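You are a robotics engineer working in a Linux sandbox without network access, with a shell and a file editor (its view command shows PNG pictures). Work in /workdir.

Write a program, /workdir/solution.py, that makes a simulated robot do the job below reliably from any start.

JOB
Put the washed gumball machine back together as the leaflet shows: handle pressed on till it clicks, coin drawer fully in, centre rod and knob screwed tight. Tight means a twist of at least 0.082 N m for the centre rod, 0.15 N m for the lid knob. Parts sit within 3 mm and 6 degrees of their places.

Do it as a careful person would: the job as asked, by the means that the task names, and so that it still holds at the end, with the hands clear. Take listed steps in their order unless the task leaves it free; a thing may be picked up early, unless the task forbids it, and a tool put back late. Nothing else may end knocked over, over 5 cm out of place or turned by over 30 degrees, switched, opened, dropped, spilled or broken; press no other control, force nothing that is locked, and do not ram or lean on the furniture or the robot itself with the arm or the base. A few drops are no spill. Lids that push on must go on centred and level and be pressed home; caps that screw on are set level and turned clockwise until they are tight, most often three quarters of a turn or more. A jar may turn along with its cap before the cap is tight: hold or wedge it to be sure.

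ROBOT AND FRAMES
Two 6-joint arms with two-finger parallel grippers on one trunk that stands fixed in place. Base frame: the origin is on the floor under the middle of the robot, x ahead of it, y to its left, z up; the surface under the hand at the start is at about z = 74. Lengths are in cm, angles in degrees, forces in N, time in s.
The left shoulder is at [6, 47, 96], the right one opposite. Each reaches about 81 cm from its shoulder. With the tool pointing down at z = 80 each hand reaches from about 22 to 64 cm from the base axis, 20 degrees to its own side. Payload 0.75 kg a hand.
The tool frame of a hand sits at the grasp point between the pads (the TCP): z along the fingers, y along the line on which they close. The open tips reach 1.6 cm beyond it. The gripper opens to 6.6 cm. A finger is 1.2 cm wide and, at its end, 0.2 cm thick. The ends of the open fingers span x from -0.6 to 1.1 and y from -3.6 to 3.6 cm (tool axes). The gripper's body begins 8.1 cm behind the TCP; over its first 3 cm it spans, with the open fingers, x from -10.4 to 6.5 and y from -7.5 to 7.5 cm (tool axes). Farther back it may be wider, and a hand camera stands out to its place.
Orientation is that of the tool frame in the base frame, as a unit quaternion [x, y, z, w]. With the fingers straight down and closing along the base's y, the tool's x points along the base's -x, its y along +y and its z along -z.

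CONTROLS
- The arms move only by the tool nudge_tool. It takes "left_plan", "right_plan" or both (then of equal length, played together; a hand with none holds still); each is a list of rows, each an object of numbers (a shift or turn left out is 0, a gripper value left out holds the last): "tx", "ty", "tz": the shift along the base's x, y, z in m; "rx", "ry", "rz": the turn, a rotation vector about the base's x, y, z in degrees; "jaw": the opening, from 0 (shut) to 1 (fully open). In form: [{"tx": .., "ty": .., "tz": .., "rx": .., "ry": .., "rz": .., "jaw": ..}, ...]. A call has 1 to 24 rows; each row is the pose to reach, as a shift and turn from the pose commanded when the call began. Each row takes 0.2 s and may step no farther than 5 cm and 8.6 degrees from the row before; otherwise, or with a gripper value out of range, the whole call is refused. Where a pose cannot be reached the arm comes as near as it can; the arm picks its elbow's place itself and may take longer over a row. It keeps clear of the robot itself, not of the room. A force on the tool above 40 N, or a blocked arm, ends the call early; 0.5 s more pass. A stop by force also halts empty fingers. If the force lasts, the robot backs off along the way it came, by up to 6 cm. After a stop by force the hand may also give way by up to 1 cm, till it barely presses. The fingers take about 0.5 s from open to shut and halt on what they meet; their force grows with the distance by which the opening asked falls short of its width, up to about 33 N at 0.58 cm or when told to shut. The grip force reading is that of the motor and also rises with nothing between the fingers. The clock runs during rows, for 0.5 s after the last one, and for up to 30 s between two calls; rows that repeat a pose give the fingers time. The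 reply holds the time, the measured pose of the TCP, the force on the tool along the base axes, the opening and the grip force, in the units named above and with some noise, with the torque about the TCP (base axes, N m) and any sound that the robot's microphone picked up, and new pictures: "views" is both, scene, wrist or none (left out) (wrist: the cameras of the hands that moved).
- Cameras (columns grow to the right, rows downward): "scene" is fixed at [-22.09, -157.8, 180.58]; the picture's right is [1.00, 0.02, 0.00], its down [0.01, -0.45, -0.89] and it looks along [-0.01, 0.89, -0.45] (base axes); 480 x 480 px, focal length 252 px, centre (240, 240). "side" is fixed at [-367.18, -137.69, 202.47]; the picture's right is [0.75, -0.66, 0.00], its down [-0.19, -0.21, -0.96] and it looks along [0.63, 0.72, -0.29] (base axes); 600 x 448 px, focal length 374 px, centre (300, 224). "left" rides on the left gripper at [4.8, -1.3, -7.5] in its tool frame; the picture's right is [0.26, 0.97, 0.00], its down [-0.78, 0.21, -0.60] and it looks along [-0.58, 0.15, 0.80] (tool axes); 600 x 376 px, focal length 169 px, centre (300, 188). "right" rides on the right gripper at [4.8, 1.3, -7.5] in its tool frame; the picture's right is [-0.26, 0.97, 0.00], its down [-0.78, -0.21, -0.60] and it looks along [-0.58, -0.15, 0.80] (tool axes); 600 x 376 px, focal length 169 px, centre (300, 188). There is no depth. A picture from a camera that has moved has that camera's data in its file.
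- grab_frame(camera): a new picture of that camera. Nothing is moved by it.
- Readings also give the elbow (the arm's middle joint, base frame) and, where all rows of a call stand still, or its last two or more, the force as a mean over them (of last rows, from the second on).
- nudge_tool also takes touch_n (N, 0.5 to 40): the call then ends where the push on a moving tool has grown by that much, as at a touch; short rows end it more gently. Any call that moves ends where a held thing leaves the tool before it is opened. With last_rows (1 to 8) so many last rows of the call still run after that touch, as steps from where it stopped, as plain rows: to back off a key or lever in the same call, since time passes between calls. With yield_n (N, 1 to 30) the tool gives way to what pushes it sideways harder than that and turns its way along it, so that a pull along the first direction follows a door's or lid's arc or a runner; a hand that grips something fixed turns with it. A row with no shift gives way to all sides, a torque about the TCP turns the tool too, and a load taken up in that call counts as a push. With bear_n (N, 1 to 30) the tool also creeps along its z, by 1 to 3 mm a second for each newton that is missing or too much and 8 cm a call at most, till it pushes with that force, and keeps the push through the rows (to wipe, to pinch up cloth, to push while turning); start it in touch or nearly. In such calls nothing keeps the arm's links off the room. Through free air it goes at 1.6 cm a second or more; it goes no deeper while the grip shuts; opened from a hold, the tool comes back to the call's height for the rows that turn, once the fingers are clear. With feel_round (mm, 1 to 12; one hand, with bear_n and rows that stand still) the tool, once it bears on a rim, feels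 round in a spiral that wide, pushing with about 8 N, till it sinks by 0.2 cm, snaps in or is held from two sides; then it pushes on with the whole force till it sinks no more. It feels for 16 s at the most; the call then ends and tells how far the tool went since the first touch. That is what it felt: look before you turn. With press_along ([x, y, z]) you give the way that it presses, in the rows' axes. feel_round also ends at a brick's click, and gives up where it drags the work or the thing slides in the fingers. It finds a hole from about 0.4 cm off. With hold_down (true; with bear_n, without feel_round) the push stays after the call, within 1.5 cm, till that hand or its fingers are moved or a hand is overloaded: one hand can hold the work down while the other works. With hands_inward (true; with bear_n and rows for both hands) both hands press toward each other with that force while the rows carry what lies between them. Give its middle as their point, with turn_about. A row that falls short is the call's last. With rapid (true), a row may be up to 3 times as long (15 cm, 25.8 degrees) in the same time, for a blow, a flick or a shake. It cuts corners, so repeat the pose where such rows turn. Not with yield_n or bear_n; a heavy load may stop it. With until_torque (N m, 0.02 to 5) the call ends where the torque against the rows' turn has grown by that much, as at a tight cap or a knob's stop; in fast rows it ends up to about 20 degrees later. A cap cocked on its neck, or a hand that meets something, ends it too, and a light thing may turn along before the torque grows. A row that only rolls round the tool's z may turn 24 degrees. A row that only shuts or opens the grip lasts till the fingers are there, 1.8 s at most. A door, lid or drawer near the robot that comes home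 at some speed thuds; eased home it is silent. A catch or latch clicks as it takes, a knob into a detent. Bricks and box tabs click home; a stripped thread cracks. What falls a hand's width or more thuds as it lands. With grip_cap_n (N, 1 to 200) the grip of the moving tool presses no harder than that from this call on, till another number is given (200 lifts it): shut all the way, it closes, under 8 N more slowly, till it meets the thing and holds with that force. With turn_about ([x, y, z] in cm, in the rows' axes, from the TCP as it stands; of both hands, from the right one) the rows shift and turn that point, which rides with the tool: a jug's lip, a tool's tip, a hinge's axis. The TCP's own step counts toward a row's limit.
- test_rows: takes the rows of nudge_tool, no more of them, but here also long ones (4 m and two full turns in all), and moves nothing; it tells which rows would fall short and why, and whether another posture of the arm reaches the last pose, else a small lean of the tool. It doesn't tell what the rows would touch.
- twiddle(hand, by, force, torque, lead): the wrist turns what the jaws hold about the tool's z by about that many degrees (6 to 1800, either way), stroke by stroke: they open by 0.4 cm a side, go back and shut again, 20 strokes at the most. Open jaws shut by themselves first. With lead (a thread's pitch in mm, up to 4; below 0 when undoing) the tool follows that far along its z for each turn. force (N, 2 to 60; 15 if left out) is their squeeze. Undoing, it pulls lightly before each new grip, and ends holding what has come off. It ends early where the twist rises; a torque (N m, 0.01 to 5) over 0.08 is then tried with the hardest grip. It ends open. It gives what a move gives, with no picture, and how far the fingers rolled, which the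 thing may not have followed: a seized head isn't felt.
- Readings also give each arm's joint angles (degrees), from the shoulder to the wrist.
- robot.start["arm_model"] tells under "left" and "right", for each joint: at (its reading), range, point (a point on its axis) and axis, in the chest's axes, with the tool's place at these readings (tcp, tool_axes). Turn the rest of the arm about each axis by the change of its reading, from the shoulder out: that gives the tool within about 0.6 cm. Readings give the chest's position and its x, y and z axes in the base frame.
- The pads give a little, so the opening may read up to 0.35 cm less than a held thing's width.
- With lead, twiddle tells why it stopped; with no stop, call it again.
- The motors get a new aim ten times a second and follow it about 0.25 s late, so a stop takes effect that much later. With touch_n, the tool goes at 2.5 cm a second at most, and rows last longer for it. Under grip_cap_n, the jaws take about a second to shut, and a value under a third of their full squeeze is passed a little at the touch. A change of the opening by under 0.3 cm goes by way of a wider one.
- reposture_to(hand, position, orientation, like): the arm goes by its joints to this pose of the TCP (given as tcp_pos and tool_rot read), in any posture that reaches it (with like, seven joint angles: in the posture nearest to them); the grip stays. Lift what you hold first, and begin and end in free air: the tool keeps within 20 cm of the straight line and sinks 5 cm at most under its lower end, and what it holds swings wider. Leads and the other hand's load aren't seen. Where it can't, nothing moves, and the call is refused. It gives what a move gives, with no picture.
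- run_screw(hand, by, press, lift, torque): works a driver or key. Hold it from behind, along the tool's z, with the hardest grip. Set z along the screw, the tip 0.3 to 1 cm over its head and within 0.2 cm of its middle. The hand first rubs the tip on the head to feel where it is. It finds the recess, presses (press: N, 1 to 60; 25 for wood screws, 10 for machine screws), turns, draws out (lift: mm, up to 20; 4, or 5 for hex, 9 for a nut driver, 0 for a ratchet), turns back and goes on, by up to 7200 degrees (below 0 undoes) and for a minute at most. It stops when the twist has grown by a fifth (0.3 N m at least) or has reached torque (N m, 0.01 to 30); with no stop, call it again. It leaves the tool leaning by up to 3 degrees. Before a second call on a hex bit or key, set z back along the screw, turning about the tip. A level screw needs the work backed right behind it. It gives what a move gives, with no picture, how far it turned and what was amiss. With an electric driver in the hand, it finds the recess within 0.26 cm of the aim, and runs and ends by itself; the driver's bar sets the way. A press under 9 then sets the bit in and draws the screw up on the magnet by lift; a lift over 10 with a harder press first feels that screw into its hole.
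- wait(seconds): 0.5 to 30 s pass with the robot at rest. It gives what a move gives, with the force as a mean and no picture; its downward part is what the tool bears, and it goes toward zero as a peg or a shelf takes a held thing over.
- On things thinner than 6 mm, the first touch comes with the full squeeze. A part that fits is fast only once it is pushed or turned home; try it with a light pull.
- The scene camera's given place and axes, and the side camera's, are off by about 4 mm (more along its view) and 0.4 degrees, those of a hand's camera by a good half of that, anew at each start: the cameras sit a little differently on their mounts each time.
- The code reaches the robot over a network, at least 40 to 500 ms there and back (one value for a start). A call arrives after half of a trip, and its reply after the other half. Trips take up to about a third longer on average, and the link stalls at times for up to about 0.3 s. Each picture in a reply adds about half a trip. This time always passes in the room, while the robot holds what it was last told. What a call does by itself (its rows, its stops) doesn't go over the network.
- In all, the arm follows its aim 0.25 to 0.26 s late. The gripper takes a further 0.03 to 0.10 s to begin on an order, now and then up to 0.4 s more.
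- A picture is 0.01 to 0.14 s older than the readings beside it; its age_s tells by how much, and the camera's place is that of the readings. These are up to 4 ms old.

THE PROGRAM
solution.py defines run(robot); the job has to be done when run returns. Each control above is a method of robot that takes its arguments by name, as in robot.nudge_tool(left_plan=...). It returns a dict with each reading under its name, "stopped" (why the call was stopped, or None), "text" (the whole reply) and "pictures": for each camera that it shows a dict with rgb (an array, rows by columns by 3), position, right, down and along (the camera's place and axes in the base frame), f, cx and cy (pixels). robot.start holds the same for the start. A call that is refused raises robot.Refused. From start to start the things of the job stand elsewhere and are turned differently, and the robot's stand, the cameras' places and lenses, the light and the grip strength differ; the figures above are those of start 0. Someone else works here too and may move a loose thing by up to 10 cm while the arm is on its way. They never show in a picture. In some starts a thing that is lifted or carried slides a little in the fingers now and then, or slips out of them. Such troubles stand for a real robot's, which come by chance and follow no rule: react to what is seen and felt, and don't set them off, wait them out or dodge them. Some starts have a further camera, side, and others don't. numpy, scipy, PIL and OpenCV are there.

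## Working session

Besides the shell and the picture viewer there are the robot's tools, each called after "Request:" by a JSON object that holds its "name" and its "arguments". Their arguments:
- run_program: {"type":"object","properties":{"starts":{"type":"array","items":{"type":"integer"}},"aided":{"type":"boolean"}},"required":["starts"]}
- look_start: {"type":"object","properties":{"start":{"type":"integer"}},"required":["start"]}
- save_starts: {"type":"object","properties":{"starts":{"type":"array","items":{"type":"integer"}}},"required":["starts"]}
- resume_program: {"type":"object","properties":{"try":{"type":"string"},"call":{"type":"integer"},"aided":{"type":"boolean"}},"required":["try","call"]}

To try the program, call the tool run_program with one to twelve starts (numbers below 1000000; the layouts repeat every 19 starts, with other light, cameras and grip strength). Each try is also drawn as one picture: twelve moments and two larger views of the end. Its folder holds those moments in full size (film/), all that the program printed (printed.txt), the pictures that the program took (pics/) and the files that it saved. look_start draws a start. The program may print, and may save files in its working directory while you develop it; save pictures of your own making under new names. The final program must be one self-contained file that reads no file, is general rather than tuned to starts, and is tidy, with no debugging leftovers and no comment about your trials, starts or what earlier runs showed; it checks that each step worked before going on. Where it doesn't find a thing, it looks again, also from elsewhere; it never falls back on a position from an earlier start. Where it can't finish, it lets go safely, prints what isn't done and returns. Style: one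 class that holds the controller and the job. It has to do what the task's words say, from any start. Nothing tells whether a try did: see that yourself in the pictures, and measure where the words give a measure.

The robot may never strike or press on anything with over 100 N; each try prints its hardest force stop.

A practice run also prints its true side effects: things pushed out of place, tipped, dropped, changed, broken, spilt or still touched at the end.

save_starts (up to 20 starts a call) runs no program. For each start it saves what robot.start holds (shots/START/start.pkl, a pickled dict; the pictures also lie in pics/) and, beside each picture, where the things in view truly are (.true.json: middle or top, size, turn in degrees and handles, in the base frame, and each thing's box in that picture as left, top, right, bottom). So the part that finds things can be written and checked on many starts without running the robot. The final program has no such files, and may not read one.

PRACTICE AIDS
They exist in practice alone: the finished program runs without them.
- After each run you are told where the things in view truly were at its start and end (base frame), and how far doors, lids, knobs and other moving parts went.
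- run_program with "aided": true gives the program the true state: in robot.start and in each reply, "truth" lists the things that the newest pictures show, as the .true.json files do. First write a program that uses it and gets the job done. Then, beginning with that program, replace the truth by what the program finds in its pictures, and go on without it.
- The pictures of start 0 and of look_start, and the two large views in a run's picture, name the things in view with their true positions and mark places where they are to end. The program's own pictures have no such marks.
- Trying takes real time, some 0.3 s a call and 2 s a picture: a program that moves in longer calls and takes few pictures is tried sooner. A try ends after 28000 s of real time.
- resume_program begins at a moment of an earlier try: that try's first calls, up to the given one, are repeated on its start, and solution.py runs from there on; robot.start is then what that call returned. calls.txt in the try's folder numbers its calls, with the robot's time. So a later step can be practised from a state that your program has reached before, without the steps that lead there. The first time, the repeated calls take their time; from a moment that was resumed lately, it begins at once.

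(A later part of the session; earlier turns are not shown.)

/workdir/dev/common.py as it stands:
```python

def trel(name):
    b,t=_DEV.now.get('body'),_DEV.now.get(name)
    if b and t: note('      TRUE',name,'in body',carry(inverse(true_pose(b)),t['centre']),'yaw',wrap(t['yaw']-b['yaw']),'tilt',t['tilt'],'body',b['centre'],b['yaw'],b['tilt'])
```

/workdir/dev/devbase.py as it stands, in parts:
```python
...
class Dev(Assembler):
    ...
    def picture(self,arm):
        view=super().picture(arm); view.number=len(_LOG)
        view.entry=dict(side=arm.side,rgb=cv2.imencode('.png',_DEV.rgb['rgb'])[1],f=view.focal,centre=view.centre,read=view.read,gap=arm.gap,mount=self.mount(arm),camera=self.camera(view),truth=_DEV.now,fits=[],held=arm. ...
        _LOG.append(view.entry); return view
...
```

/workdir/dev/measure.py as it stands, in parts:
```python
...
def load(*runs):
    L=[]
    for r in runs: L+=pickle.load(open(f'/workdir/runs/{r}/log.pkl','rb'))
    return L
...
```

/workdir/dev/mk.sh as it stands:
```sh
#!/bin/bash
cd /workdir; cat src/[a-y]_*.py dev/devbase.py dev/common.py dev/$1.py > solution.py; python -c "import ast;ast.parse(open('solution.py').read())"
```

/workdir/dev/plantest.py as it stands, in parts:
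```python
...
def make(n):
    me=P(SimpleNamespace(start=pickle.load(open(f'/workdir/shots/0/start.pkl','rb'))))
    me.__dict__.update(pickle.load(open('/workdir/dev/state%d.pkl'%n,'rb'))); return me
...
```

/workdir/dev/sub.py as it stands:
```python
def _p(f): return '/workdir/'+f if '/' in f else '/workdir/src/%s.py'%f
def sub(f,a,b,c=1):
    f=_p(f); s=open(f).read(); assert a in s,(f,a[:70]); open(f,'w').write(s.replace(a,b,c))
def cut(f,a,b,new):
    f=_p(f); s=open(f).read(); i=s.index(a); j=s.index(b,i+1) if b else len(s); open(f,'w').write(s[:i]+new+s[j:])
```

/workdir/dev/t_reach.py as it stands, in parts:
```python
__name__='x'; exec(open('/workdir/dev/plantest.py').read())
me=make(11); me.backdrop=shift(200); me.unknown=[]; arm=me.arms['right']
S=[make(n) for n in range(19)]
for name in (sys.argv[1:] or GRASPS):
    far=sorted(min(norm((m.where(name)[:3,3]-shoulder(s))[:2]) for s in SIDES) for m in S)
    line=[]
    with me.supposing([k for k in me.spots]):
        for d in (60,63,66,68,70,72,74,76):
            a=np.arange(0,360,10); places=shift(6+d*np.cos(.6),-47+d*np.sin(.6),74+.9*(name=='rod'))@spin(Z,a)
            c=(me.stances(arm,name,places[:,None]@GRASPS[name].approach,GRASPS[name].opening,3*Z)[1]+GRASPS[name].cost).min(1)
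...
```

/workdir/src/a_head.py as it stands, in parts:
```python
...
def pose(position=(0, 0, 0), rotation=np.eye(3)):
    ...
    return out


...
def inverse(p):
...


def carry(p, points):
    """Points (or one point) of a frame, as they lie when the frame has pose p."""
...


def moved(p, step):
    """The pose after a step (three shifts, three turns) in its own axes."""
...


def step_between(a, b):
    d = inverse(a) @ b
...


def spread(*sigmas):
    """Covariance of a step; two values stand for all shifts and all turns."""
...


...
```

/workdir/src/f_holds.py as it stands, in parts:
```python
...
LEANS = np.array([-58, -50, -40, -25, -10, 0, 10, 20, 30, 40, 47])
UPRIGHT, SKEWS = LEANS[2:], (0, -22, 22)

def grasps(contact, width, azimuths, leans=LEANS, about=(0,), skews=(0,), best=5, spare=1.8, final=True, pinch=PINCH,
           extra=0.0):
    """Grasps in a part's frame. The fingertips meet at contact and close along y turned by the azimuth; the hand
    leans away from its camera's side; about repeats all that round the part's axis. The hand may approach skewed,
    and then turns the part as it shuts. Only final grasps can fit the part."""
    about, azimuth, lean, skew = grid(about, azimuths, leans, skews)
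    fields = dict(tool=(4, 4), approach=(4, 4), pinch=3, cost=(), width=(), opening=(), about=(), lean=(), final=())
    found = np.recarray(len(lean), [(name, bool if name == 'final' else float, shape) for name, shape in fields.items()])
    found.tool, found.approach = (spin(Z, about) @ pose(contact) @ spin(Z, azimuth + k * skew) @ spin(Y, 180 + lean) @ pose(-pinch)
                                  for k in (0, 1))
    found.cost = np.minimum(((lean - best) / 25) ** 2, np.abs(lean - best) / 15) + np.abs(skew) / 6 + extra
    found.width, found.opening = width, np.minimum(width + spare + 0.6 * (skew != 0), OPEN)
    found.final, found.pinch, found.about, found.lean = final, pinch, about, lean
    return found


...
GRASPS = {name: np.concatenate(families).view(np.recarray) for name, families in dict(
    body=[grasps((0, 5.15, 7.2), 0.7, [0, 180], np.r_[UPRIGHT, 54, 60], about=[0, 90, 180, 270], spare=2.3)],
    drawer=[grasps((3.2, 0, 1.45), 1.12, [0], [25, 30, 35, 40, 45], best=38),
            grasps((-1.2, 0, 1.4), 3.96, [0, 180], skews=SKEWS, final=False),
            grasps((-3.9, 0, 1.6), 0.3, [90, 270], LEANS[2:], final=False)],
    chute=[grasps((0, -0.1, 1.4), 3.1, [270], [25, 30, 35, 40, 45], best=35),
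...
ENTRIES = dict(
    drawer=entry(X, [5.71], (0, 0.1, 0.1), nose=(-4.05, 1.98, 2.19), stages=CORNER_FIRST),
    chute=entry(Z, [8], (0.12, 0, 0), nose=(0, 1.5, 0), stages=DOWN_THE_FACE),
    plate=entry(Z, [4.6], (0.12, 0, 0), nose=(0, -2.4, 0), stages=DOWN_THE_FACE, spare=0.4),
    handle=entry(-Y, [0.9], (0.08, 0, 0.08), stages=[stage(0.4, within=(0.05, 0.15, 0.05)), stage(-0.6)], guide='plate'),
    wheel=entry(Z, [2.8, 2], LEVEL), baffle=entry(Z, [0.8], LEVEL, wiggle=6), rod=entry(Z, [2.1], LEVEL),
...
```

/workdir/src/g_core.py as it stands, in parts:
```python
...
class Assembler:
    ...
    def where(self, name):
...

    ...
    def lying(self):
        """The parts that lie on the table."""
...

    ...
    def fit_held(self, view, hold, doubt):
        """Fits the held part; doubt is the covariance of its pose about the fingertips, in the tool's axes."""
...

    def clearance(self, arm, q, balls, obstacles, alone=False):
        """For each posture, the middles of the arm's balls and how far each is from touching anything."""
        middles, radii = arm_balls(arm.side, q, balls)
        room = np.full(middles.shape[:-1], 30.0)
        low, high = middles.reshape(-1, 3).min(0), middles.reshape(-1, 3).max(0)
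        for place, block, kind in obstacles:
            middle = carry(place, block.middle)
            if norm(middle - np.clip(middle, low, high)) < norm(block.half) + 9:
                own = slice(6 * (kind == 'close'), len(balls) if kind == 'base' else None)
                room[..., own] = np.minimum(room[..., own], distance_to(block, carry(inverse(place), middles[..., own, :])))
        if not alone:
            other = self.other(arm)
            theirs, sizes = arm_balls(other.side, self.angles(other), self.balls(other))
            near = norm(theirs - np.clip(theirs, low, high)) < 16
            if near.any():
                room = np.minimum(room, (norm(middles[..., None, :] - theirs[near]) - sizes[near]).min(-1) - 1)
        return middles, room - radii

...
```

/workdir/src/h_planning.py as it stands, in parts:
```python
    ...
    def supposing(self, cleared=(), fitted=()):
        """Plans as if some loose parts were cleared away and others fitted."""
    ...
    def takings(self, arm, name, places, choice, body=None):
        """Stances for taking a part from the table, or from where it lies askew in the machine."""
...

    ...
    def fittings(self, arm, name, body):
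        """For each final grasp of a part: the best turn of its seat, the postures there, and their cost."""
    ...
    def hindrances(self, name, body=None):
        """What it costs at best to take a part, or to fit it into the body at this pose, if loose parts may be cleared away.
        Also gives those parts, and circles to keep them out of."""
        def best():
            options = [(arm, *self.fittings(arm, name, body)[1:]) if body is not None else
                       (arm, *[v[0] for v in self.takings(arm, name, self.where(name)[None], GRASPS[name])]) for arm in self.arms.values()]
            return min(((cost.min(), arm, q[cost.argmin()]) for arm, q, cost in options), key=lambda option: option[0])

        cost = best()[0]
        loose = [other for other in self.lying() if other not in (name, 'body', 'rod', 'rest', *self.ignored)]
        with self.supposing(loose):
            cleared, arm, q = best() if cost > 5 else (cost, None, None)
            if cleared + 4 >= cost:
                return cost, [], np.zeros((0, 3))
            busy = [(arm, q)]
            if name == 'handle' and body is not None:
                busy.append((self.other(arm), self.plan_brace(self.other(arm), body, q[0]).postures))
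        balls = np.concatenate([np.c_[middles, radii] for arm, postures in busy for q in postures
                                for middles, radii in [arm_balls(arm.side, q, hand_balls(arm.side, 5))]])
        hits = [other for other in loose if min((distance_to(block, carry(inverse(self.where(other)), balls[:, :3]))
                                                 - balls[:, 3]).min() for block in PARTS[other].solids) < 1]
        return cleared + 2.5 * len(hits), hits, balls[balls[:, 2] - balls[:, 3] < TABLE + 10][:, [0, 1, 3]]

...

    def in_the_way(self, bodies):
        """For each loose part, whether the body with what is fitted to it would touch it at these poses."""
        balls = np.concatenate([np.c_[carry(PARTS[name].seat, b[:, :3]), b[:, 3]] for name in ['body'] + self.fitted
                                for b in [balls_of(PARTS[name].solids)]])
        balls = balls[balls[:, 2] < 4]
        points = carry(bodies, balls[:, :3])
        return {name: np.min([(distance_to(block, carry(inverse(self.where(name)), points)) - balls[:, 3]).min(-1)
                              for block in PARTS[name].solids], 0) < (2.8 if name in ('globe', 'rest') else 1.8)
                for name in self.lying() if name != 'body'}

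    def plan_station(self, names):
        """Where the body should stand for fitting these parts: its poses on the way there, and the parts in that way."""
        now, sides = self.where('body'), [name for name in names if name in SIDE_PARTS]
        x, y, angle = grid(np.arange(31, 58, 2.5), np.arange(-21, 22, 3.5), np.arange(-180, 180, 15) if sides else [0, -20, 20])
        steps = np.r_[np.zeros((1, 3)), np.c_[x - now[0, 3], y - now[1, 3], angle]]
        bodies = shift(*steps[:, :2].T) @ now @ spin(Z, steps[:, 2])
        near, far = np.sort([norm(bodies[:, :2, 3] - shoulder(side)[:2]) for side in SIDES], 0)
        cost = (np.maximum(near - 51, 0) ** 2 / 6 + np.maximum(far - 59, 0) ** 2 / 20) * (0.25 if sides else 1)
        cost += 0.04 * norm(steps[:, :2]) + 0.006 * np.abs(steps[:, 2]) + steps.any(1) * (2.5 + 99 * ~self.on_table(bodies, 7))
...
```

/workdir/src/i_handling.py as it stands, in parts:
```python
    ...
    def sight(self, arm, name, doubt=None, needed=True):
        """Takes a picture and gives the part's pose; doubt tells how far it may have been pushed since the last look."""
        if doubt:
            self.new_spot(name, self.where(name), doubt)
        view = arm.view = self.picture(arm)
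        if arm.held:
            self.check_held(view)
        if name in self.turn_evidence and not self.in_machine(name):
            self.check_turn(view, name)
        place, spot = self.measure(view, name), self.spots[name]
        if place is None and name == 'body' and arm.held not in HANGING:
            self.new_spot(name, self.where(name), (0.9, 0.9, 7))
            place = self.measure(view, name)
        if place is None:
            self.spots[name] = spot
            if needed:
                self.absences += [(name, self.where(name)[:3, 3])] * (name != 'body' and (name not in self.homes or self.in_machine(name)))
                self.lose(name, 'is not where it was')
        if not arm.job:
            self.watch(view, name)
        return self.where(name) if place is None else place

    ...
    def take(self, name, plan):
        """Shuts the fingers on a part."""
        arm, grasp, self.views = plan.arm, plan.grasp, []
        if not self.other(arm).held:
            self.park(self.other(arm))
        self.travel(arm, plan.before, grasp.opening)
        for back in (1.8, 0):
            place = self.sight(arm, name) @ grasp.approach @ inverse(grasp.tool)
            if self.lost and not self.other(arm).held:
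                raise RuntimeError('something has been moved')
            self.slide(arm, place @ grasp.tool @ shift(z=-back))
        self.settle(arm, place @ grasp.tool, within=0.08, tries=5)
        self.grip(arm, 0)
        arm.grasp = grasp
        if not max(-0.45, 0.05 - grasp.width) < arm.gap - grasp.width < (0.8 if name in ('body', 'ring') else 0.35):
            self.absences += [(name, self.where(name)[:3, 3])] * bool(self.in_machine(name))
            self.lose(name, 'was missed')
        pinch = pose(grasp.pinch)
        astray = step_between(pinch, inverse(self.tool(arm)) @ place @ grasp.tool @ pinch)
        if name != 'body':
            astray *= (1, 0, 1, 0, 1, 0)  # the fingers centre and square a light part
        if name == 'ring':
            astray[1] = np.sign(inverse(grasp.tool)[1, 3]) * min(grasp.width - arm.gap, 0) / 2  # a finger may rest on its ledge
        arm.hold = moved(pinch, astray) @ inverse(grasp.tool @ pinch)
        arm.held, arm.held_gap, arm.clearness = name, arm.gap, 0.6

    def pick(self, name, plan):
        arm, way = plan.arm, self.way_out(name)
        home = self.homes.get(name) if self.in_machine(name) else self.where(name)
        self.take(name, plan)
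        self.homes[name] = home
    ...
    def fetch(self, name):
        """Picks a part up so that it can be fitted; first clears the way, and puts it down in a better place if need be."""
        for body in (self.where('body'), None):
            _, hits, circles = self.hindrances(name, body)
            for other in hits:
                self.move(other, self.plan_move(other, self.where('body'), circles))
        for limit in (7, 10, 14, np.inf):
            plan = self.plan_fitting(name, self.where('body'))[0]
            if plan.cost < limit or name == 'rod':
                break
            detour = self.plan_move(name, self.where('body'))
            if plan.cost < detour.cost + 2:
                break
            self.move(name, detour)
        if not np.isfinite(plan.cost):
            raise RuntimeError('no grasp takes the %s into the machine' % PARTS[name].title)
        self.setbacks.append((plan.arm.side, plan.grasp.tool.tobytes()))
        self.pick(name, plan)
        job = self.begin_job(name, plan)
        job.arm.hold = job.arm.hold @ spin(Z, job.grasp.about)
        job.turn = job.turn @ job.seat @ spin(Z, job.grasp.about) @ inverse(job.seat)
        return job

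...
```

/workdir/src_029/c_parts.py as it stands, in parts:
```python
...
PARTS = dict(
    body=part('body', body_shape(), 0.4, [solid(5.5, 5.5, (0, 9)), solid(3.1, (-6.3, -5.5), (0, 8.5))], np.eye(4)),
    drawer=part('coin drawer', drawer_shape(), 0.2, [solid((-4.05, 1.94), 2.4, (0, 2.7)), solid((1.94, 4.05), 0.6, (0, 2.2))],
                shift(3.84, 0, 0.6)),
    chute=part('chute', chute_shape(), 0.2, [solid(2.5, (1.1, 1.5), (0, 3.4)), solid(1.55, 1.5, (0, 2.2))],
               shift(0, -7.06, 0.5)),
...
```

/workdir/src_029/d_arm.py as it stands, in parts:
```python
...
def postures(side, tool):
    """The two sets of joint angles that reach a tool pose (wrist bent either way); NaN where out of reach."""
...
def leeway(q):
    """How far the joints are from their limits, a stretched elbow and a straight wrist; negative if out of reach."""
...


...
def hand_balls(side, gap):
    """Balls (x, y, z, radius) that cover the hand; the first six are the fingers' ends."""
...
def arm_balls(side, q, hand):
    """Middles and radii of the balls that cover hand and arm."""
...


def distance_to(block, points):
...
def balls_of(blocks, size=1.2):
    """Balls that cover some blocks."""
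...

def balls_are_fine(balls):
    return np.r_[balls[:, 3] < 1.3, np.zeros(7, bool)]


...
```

```bash
cd /workdir && grep -h -B3 "was missed" runs/02[1-9]*/notes.txt | cut -c1-170 | head -30; echo; for f in runs/02[1-9]*/notes.txt; do grep -A12 -E "take (drawer|chute|plate|handle) .* lean" $f | grep -E "take|   gap" | paste - - | awk -v f=$f '{print f,$5,$8,$10,$15,$17}' ; done | awk '$4>3.6 || ($5-$6>0.15)' | head -50
```

```text
[522 c290 p64] brace 4.19 [-0.8   5.15  7.89]
[530 c293 p65]    fit machine pic 64 score 0.68 weight 280.95 share 0.33 off [ 0.04  0.06  0.08 -0.2   0.02  0.43] sd [0.2 0.1 0.1 0.3 0.3 0.5]
[532 c295 p66]    fit machine pic 65 score 0.69 weight 260.88 share 0.30 off [ 0.02  0.01  0.06 -0.1  -0.09  0.15] sd [0.1 0.1 0.1 0.3 0.3 0.3]
[537 c298 p66] EXC take:1361 < brace:1648 < job:1660 < dev_run:1565 RuntimeError('the body was missed')
--
[130 c56 p17]    truth body [48.6, -12.2, 78.5] yaw 8.00 tilt 0 [74.0, 83.0]
[134 c58 p18]    fit wheel pic 17 score 0.93 weight 130.21 share 0.74 off [-0.13 -0.15  0.13  0.07  0.1   0.59] sd [0.7 0.7 0.1 0.3 0.3 5.7]
[136 c60 p19]    fit wheel pic 18 score 0.91 weight 123.23 share 0.70 off [-0.    0.03  0.04 -0.01  0.05 -0.11] sd [0.1 0.1 0.1 0.3 0.2 0.5]
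[143 c65 p19] TROUBLE the dispensing wheel was missed [3.31, 6.59]
--
[820 c383 p97]   take baffle right lean 20.00 cost 1.95
[839 c388 p98]    fit baffle pic 97 score 0.75 weight 158.82 share 0.78 off [-0.1   0.01  0.03 -0.02 -0.1   0.09] sd [0.2 0.2 0.1 0.2 0.2 0.5]
[842 c390 p99]    fit baffle pic 98 score 0.69 weight 153.73 share 0.75 off [-0.02  0.    0.04 -0.   -0.13 -0.07] sd [0.1 0.1 0.1 0.2 0.2 0.4]
[854 c397 p99] TROUBLE the baffle plate was missed lose < take < take < pick < fetch
--
[139 c58 p21]   take drawer right lean 0.00 cost 2.90
[151 c61 p22]    fit drawer pic 21 score 0.73 weight 191.20 share 0.84 off [ 0.14 -0.03  0.08 -0.07 -0.04 -0.09] sd [0.2 0.2 0.1 0.3 0.2 0.7]
[153 c63 p23]    fit drawer pic 22 score 0.68 weight 216.22 share 0.82 off [ 0.06  0.01  0.03 -0.02 -0.01 -0.02] sd [0.1 0.1 0.1 0.3 0.2 0.3]
[158 c66 p23] TROUBLE the coin drawer was missed lose < take < take < pick < move
--
[328 c123 p38]    fit drawer pic 37 score 0.69 weight 179.18 share 0.85 off [ 0.11  0.05 -0.04  0.04 -0.05  0.12] sd [0.1 0.1 0.1 0.3 0.2 0.5]
[330 c125 p39]    fit drawer pic 38 score 0.68 weight 218.50 share 0.84 off [ 0.01  0.03 -0.03  0.    0.04  0.18] sd [0.1 0.1 0.1 0.3 0.2 0.3]
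[334 c127 p39]   gaps [1.97, 4.38]
[334 c127 p39] TROUBLE the coin drawer was missed lose < lose < take < take < pick
--
[383 c140 p42]    fit drawer pic 41 score 0.71 weight 187.83 share 0.85 off [ 0.04  0.02 -0.03  0.   -0.    0.17] sd [0.1 0.1 0.1 0.2 0.2 0.4]
[385 c142 p43]    fit drawer pic 42 score 0.69 weight 214.49 share 0.84 off [ 0.01  0.   -0.01 -0.03  0.02  0.17] sd [0.1 0.1 0.1 0.2 0.2 0.3]
[393 c147 p43]   gaps [0.0, 4.36]
[393 c147 p43] TROUBLE the coin drawer was missed lose < lose < take < take < pick
--

runs/025_start1/notes.txt chute 20.00 8.84 0.32 0.38
runs/025_start1/notes.txt chute 35.00 4.05 3.13 3.10
runs/025_start4/notes.txt chute 20.00 7.54 4.90 5.00
runs/025_start4/notes.txt handle 35.00 7.54 3.69 3.80
runs/025_start4/notes.txt handle 45.00 4.58 3.70 3.80
runs/025_start6/notes.txt drawer 25.00 4.02 1.08 1.12
runs/025_start6/notes.txt plate -25.00 5.14 1.42 1.33
runs/025_start7/notes.txt chute -10.00 4.16 0.29 0.38
runs/025_start7/notes.txt plate 10.00 3.88 2.92 3.00
runs/028_start0/notes.txt drawer -40.00 12.53 0.21 0.30
runs/028_start0/notes.txt drawer 10.00 3.69 [1.97, 
runs/028_start0/notes.txt the was lose < <
runs/028_start0/notes.txt [0.0, c147 TROUBLE missed <
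runs/028_start0/notes.txt drawer 10.00 3.69 [0.0, 
runs/028_start0/notes.txt the was lose < <
runs/028_start0/notes.txt [0.0, c171 TROUBLE missed <
runs/028_start0/notes.txt the was lose < <
runs/028_start0/notes.txt [0.0, c202 TROUBLE missed <
runs/028_start0/notes.txt drawer 10.00 3.76 [0.0, 
runs/028_start0/notes.txt the was lose < <
runs/028_start1/notes.txt chute -50.00 13.19 0.28 0.38
runs/028_start3/notes.txt handle -10.00 5.54 1.28 1.08
runs/028_start3/notes.txt drawer 10.00 3.88 3.91 3.96
runs/028_start4/notes.txt chute 10.00 6.26 0.29 0.38
runs/028_start4/notes.txt handle 10.00 6.54 0.99 1.08
runs/028_start4/notes.txt handle 45.00 4.52 3.73 3.80
runs/029_start0/notes.txt drawer 0.00 6.20 3.87 3.96
runs/029_start0/notes.txt the is where lose sight
runs/029_start0/notes.txt 0.18 [1041 p83] 10.00 15.27
runs/029_start0/notes.txt 0.18 [1073 p88] 10.00 15.35
runs/029_start0/notes.txt 0.18 [1104 p93] 10.00 15.62
runs/029_start0/notes.txt 0.18 [1132 p98] the drawer
runs/029_start0/notes.txt drawer 10.00 15.39 0.19 0.30
runs/029_start0/notes.txt drawer 10.00 15.33 0.18 0.30
runs/029_start0/notes.txt drawer 10.00 15.47 0.16 0.30
runs/029_start0/notes.txt drawer 10.00 15.54 0.18 0.30
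runs/029_start0/notes.txt no the drawer < <
runs/029_start0/notes.txt 0.15 [1279 p123] 10.00 15.12
runs/029_start0/notes.txt 0.18 [1308 p128] 10.00 15.34
runs/029_start0/notes.txt 0.18 [1340 p133] 10.00 15.52
runs/029_start0/notes.txt 0.18 [1372 p138] the drawer
runs/029_start0/notes.txt drawer 10.00 15.22 0.16 0.30
runs/029_start0/notes.txt drawer 10.00 15.30 0.15 0.30
runs/029_start0/notes.txt drawer 10.00 15.23 0.17 0.30
runs/029_start0/notes.txt drawer 10.00 15.41 0.17 0.30
runs/029_start0/notes.txt no the drawer < <
runs/029_start0/notes.txt 0.20 [1569 p166] 20.00 15.73
runs/029_start0/notes.txt 0.17 [1601 p171] 20.00 15.59
runs/029_start0/notes.txt 0.16 [1632 p176] 10.00 15.48
runs/029_start0/notes.txt 0.18 [1657 p181] the drawer
```

```bash
cd /workdir && export OMP_NUM_THREADS=1 && python - <<'E'
exec(open('/workdir/dev/sub.py').read())
cut('h_planning',"        balls = np.concatenate([np.c_[middles, radii]","        return cleared + 2.5",'''        balls = [np.c_[arm_balls(arm.side, q, hand_balls(arm.side, 5))] for arm, postures in busy for q in postures]
        if body is not None:
            door = ENTRIES[name]
            balls += [balls_at(name, body @ pose(door.way * out) @ PARTS[name].seat) for out in np.linspace(0, door.clear + 2, 3)]
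        balls = np.concatenate(balls)
        hits = [other for other in loose if self.gap_to(other, balls[:, :3], balls[:, 3]) < 1]
''')
cut('h_planning',"    def in_the_way(","    def plan_station",'''    def gap_to(self, name, middles, radii):
        """How far a part is from a set of balls, or from each of several sets."""
        own = carry(inverse(self.where(name)), middles)
        return np.min([(distance_to(block, own) - radii).min(-1) for block in PARTS[name].solids], 0)

    def in_the_way(self, bodies):
        """For each loose part, whether the body with what is fitted to it would come too near it at these poses."""
        balls = np.concatenate([balls_at(name, PARTS[name].seat) for name in ['body'] + self.fitted])
        balls = balls[balls[:, 2] < 4]
        return {name: self.gap_to(name, carry(bodies, balls[:, :3]), balls[:, 3]) < (2.8 if name in ('globe', 'rest') else 1.8)
                for name in self.lying() if name != 'body'}

''')
sub('d_arm',"def balls_are_fine",'''def balls_at(name, place):
    """Balls that cover a part at this pose."""
    balls = balls_of(PARTS[name].solids)
    return np.c_[carry(place, balls[:, :3]), balls[:, 3]]


def balls_are_fine''')
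cut('g_core',"        if arm.held:\n            load = ","\n    def clearance","        return np.r_[balls, balls_at(arm.held, arm.hold)] if arm.held else balls\n")
sub('i_handling',"""        for limit in (7, 10, 14, np.inf):""","""        if not any(np.isfinite(self.fittings(arm, name, self.where('body'))[2]).any() for arm in self.arms.values()):
            raise RuntimeError('there is no room to fit the %s' % PARTS[name].title)
        for limit in (7, 10, 14, np.inf):""")
sub('f_holds',"""            grasps((-3.9, 0, 1.6), 0.3, [90, 270], LEANS[2:], final=False)],""","""            grasps((-3.9, 0, 1.6), 0.3, [90, 270], UPRIGHT, final=False),
            grasps((3.5, 0, 1.45), 1.12, [180], LOW, skews=(0, -25, 25), final=False, extra=1),
            grasps((-3, 0, 1.5), 3.96, [0], LOW, skews=(0, -28, 28), final=False, extra=1),
            grasps((-1.05, 1.5, 1.5), 5.99, [270], LOW, final=False, extra=5),
            grasps((-1.05, -1.5, 1.5), 5.99, [90], LOW, final=False, extra=5)],""")
sub('f_holds',"UPRIGHT, SKEWS = LEANS[2:], (0, -22, 22)","LOW, UPRIGHT, SKEWS = LEANS[:2], LEANS[2:], (0, -22, 22)")
sub('f_holds',"about=(), lean=(), final=())","about=(), lean=(), skew=(), final=())")
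sub('f_holds',"found.final, found.pinch, found.about, found.lean = final, pinch, about, lean","found.final, found.pinch, found.about, found.lean, found.skew = final, pinch, about, lean, skew")
sub('i_handling',"(0.8 if name in ('body', 'ring') else 0.35):","(0.8 if name in ('body', 'ring') else 0.35 + abs(grasp.skew) / 18):")
sub('i_handling',"""        arm.held, arm.held_gap, arm.clearness = name, arm.gap, 0.6
""","""        arm.held, arm.held_gap, arm.clearness = name, arm.gap, 0.6
        if grasp.skew and arm.gap > grasp.width + 0.05:  # it has jammed before it was turned square
            view, unturned = self.picture(arm), step_between(arm.hold, inverse(grasp.approach))
            fits = [self.fit_held(view, hold, spread(0.15, 2.5)) for hold in moved(arm.hold, np.outer(np.linspace(0, 1, 6), unturned))]
            arm.hold = max(fits, key=lambda found: found.evidence).hold
""")
E
python dev/t_reach.py drawer & python dev/plantest.py '[16,11]'; wait
```

```text
drawer  60:100% 63:100% 66:100% 68:100% 70:100% 72: 97% 74: 67% 76: 22% farthest [61. 65. 66. 69. 72.]
16 (33,9,-85) mv:wheel(l 2) DRAG(l 44,7,-99 c0) mv:handle(r 4) mv:chute(r 4) dra:r2 chu:l2 mv:plate(r 4) pla:l3 han:l2 DRAG(l 33,3,-100 c0) whe:l0 baf:r1 rod:r3 rin:l2 glo:l3 lid:l0 mv:knob(r 6) mv:knob(l 5) kno:l1 42s
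11 (44,-11,-147) DRAG(r 44,-7,-89 c0) !!no move drawer !!no move drawer DRAG(r 41,-7,-178 c0) chu:l3 mv:plate(r 6) pla:l3 mv:handle(l 3) han:l1 whe:l3 baf:r0 rod:r3 rin:l3 glo:l4 lid:l4 mv:knob(r 6) kno:r1 46s
```

```bash
cd /workdir && export OMP_NUM_THREADS=1 && cat > /tmp/t.py <<'E'
__name__='x'; exec(open('/workdir/dev/plantest.py').read())
me=make(11); arm=me.arms['right']; G=GRASPS['drawer']
def c(cl):
    with me.supposing(cl): return me.takings(arm,'drawer',me.where('drawer')[None],G)[1][0]
for cl in ([],['body'],['rod'],['rod','rest'],['rod','rest','body'],[k for k in me.spots]):
    v=c(cl); print(cl,[(round(v[k],1),G.lean[k],G.skew[k],G.width[k]) for k in np.argsort(v)[:4] if np.isfinite(v[k])])
tools=me.where('drawer')@G.approach
q=postures('right',tools); L=leeway(q).max(0)
for k in np.argsort(-L)[:10]: print(L[k].round(1),G.lean[k],G.skew[k],G.width[k],q[0,k].round(),tools[k,:3,2])
E
python /tmp/t.py
```

```text
[] []
['body'] []
['rod'] []
['rod', 'rest'] []
['rod', 'rest', 'body'] []
['body', 'lid', 'baffle', 'ring', 'wheel', 'rest', 'drawer', 'globe', 'plate', 'knob', 'handle', 'chute', 'rod'] []
1.2 -58.0 25.0 1.12 [ 47.  69.  50. -74.  38.  97.] [ 0.85  0.04 -0.53]
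0.9 -50.0 25.0 1.12 [ 46.  69.  45. -55.  40.  79.] [ 0.77  0.03 -0.64]
-2.0 -58.0 0.0 5.99 [ 23.  72.  43.  70.  39. -92.] [ 0.32  0.78 -0.53]
-3.2 -50.0 0.0 5.99 [ 24.  73.  36.  51.  42. -73.] [ 0.29  0.71 -0.64]
-7.1 -58.0 22.0 3.96 [ 43.  77.  33. -64.  41.  84.] [ 0.85 -0.01 -0.53]
-11.9 -50.0 22.0 3.96 [ 42.  82.  18. -44.  48.  64.] [ 0.77 -0.01 -0.64]
-99.0 25.0 0.0 1.12 [44. nan nan nan nan nan] [ 0.39 -0.16 -0.91]
-99.0 30.0 0.0 1.12 [45. nan nan nan nan nan] [ 0.46 -0.19 -0.87]
-99.0 -50.0 0.0 3.96 [25. nan nan nan nan nan] [-0.71  0.29 -0.64]
-99.0 -50.0 -22.0 3.96 [22. nan nan nan nan nan] [-0.55  0.54 -0.64]
```

Request:
{"name": "look_start", "arguments": {"start": 11}}

```text
time_s: 0.0
left_tcp_pos: [33.69, 10.96, 105.09]
left_tool_rot: [0.001, 1.0, 0.005, -0.003]
left_contact_force: [-0.4, -0.3, -0.3]
left_moment: [0.02, -0.01, 0.01]
left_finger_gap: 6.61
left_grasp_force: 0.0
left_joint angles: [52.5, 20.0, 0.0, 64.5, 0.0, 96.3, 52.4]
left_elbow: [15.76, 34.4, 122.13]
right_tcp_pos: [26.58, -11.63, 107.99]
right_tool_rot: [0.0, 1.0, -0.005, -0.003]
right_contact_force: [-0.3, -0.2, -0.2]
right_moment: [0.04, 0.01, 0.01]
right_finger_gap: 6.61
right_grasp_force: 0.0
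right_joint angles: [59.8, 10.6, 0.0, 72.5, 0.0, 97.6, 59.7]
right_elbow: [11.7, -37.29, 124.16]
chest position: [-0.01, -0.02, 96.0]
chest axes: [[1.0, -0.0002, 0.0], [0.0002, 1.0, 0.0], [0.0, 0.0, 1.0]]
pictures: runs/030_start11/pics/000_scene.png, runs/030_start11/pics/000_right.png, runs/030_start11/pics/000_left.png, runs/030_start11/pics/000_side.png
```

```bash
cd /workdir && export OMP_NUM_THREADS=1 && cat > /tmp/t.py <<'E'
__name__='x'; exec(open('/workdir/dev/plantest.py').read())
s=pickle.load(open('/workdir/shots/0/start.pkl','rb'))['arm_model']['right']
print([j['range'] for j in (s['joints'] if 'joints' in s else s) if isinstance(j,dict)] or s)
me=make(11); arm=me.arms['right']
G=np.concatenate([grasps((3.5,0,1.45),1.12,[180],[-58,-50,-44,-38,-30],skews=(25,35,45)),grasps((3.5,0,1.45),1.12,[0],[47,40,30],skews=(25,35,45)),grasps((-1.05,1.5,1.5),5.99,[270],[-58,-50,-44,-38,-30]),grasps((-1.05,1.5,1.5),5.99,[90],[47,40,30]),grasps((-3.9,0,1.6),.3,[90,270],skews=(0,-25,25))]).view(np.recarray)
tools=me.where('drawer')@G.approach
q=postures('right',tools); L=leeway(q).max(0)
for k in np.argsort(-L)[:14]: print(L[k].round(1),G.lean[k],G.skew[k],G.width[k],q[0,k].round(),tools[k,:3,2])
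E
python /tmp/t.py
```

```text
{'at': [51.42, 14.71, 0.0, 71.06, 0.07, 94.77, 51.24], 'range': [[-175.0, 175.0], [-104.0, 70.0], [0.0, 0.0], [2.0, 178.0], [-175.0, 175.0], [-105.0, 126.0], [-175.0, 175.0]], 'point': [[6.0, -47.0, -4.81], [6.0, -47.0, 0.0], [6.0, -47.0, 0.0], [14.34, -36.54, 27.5], [26.78, -20.95, 28.98], [33.0, -13.16, 29.72], [32.93, -13.23, 19.24]], 'axis': [[0.0, 0.0, 1.0], [-0.7817, 0.6237, 0.0], [0.0, 0.0, 0.0], [-0.7817, 0.6237, 0.0], [0.622, 0.7796, 0.0737], [-0.7817, 0.6236, 0.0011], [-0.0067, -0.0066, -1.0]], 'slides': [False, False, False, False, False, False, False], 'tcp': [32.87, -13.29, 9.74], 'tool_axes': [[-1.0, -0.0024, 0.006], [-0.0025, 1.0, -0.0066], [-0.0059, -0.0066, -1.0]]}
7.9 47.0 45.0 1.12 [  41.   62.   59.  -45.   19. -124.] [ 0.68  0.28 -0.68]
7.1 -50.0 45.0 1.12 [ 41.  62.  60. -56.  17.  67.] [ 0.71  0.29 -0.64]
6.8 -44.0 45.0 1.12 [ 41.  63.  54. -32.  24.  43.] [ 0.64  0.27 -0.72]
6.6 -58.0 45.0 1.12 [  42.   62.   65. -103.   17.  114.] [ 0.78  0.33 -0.53]
6.0 40.0 45.0 1.12 [  40.   64.   51.  -24.   29. -145.] [ 0.59  0.25 -0.77]
5.6 -58.0 35.0 1.12 [ 45.  64.  60. -85.  27. 103.] [ 0.83  0.18 -0.53]
5.4 -50.0 35.0 1.12 [ 44.  65.  54. -58.  28.  76.] [ 0.75  0.17 -0.64]
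5.3 47.0 35.0 1.12 [  44.   65.   53.  -51.   29. -111.] [ 0.71  0.16 -0.68]
4.1 -38.0 45.0 1.12 [ 40.  66.  45. -19.  34.  30.] [ 0.57  0.24 -0.79]
4.1 -44.0 35.0 1.12 [ 43.  66.  48. -40.  33.  58.] [ 0.68  0.15 -0.72]
3.2 40.0 35.0 1.12 [  43.   67.   45.  -33.   37. -129.] [ 0.63  0.14 -0.77]
1.2 -58.0 25.0 1.12 [ 47.  69.  50. -74.  38.  97.] [ 0.85  0.04 -0.53]
1.0 -38.0 35.0 1.12 [ 42.  69.  39. -27.  41.  45.] [ 0.6   0.13 -0.79]
0.9 -50.0 25.0 1.12 [ 46.  69.  45. -55.  40.  79.] [ 0.77  0.03 -0.64]
```

View /workdir/runs/030_start11/pics/000_scene.png

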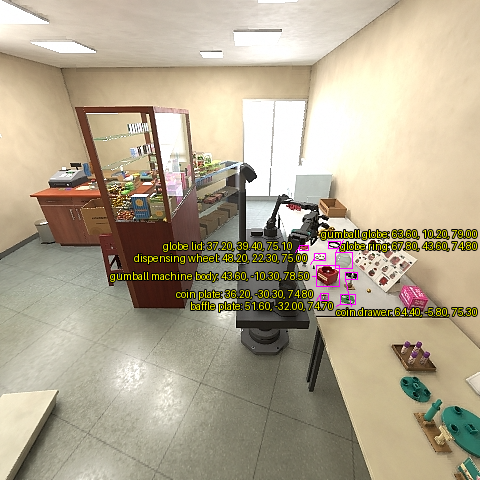

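```bash
cd /workdir && export OMP_NUM_THREADS=1 && python - <<'E'
exec(open('/workdir/dev/sub.py').read())
sub('f_holds',"grasps((3.5, 0, 1.45), 1.12, [180], LOW, skews=(0, -25, 25), final=False, extra=1)","grasps((3.65, 0, 1.45), 1.12, [180], LOW, skews=(0, -22, 22, -40, 40), final=False, extra=1)")
sub('f_holds',"skews=(0, -28, 28), final=False, extra=1)","skews=(0, -20, 20, -35, 35), final=False, extra=1)")
E
python dev/t_reach.py drawer & python dev/plantest.py '[11,11]'; wait
```

```text
drawer  60:100% 63:100% 66:100% 68:100% 70:100% 72: 97% 74: 75% 76: 31% farthest [61. 65. 66. 69. 72.]
11 (44,-11,-147) DRAG(r 36,-11,65 c1) mv:handle(l 16) mv:drawer(r 20k) dra:l3 DRAG(r 35,-7,170 c0) chu:l2 mv:plate(r 6) pla:l1 mv:handle(l 2) han:l1 whe:l2 baf:r0 rod:r3 rin:l2 glo:l3 lid:l3 mv:knob(r 5) kno:r1 37s
11 (44,-11,-147) DRAG(r 37,-11,64 c1) mv:drawer(r 23k) dra:l4 DRAG(r 36,-7,170 c0) chu:l2 mv:plate(r 6) pla:l2 mv:handle(l 2) han:l1 whe:l2 baf:r0 rod:r3 rin:l2 glo:l3 lid:l3 mv:knob(r 5) kno:r1 40s
```

```bash
cd /workdir && echo 'def run(robot): dev_run(robot,lambda me:me.work())' > dev/xw.py && dev/mk.sh xw && python dev/names.py
```

```text
unused globals {'true_backdrop', 'checkpoint', 'area', 'run'}
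unused methods {'__getattr__', 'from_truth'}
```

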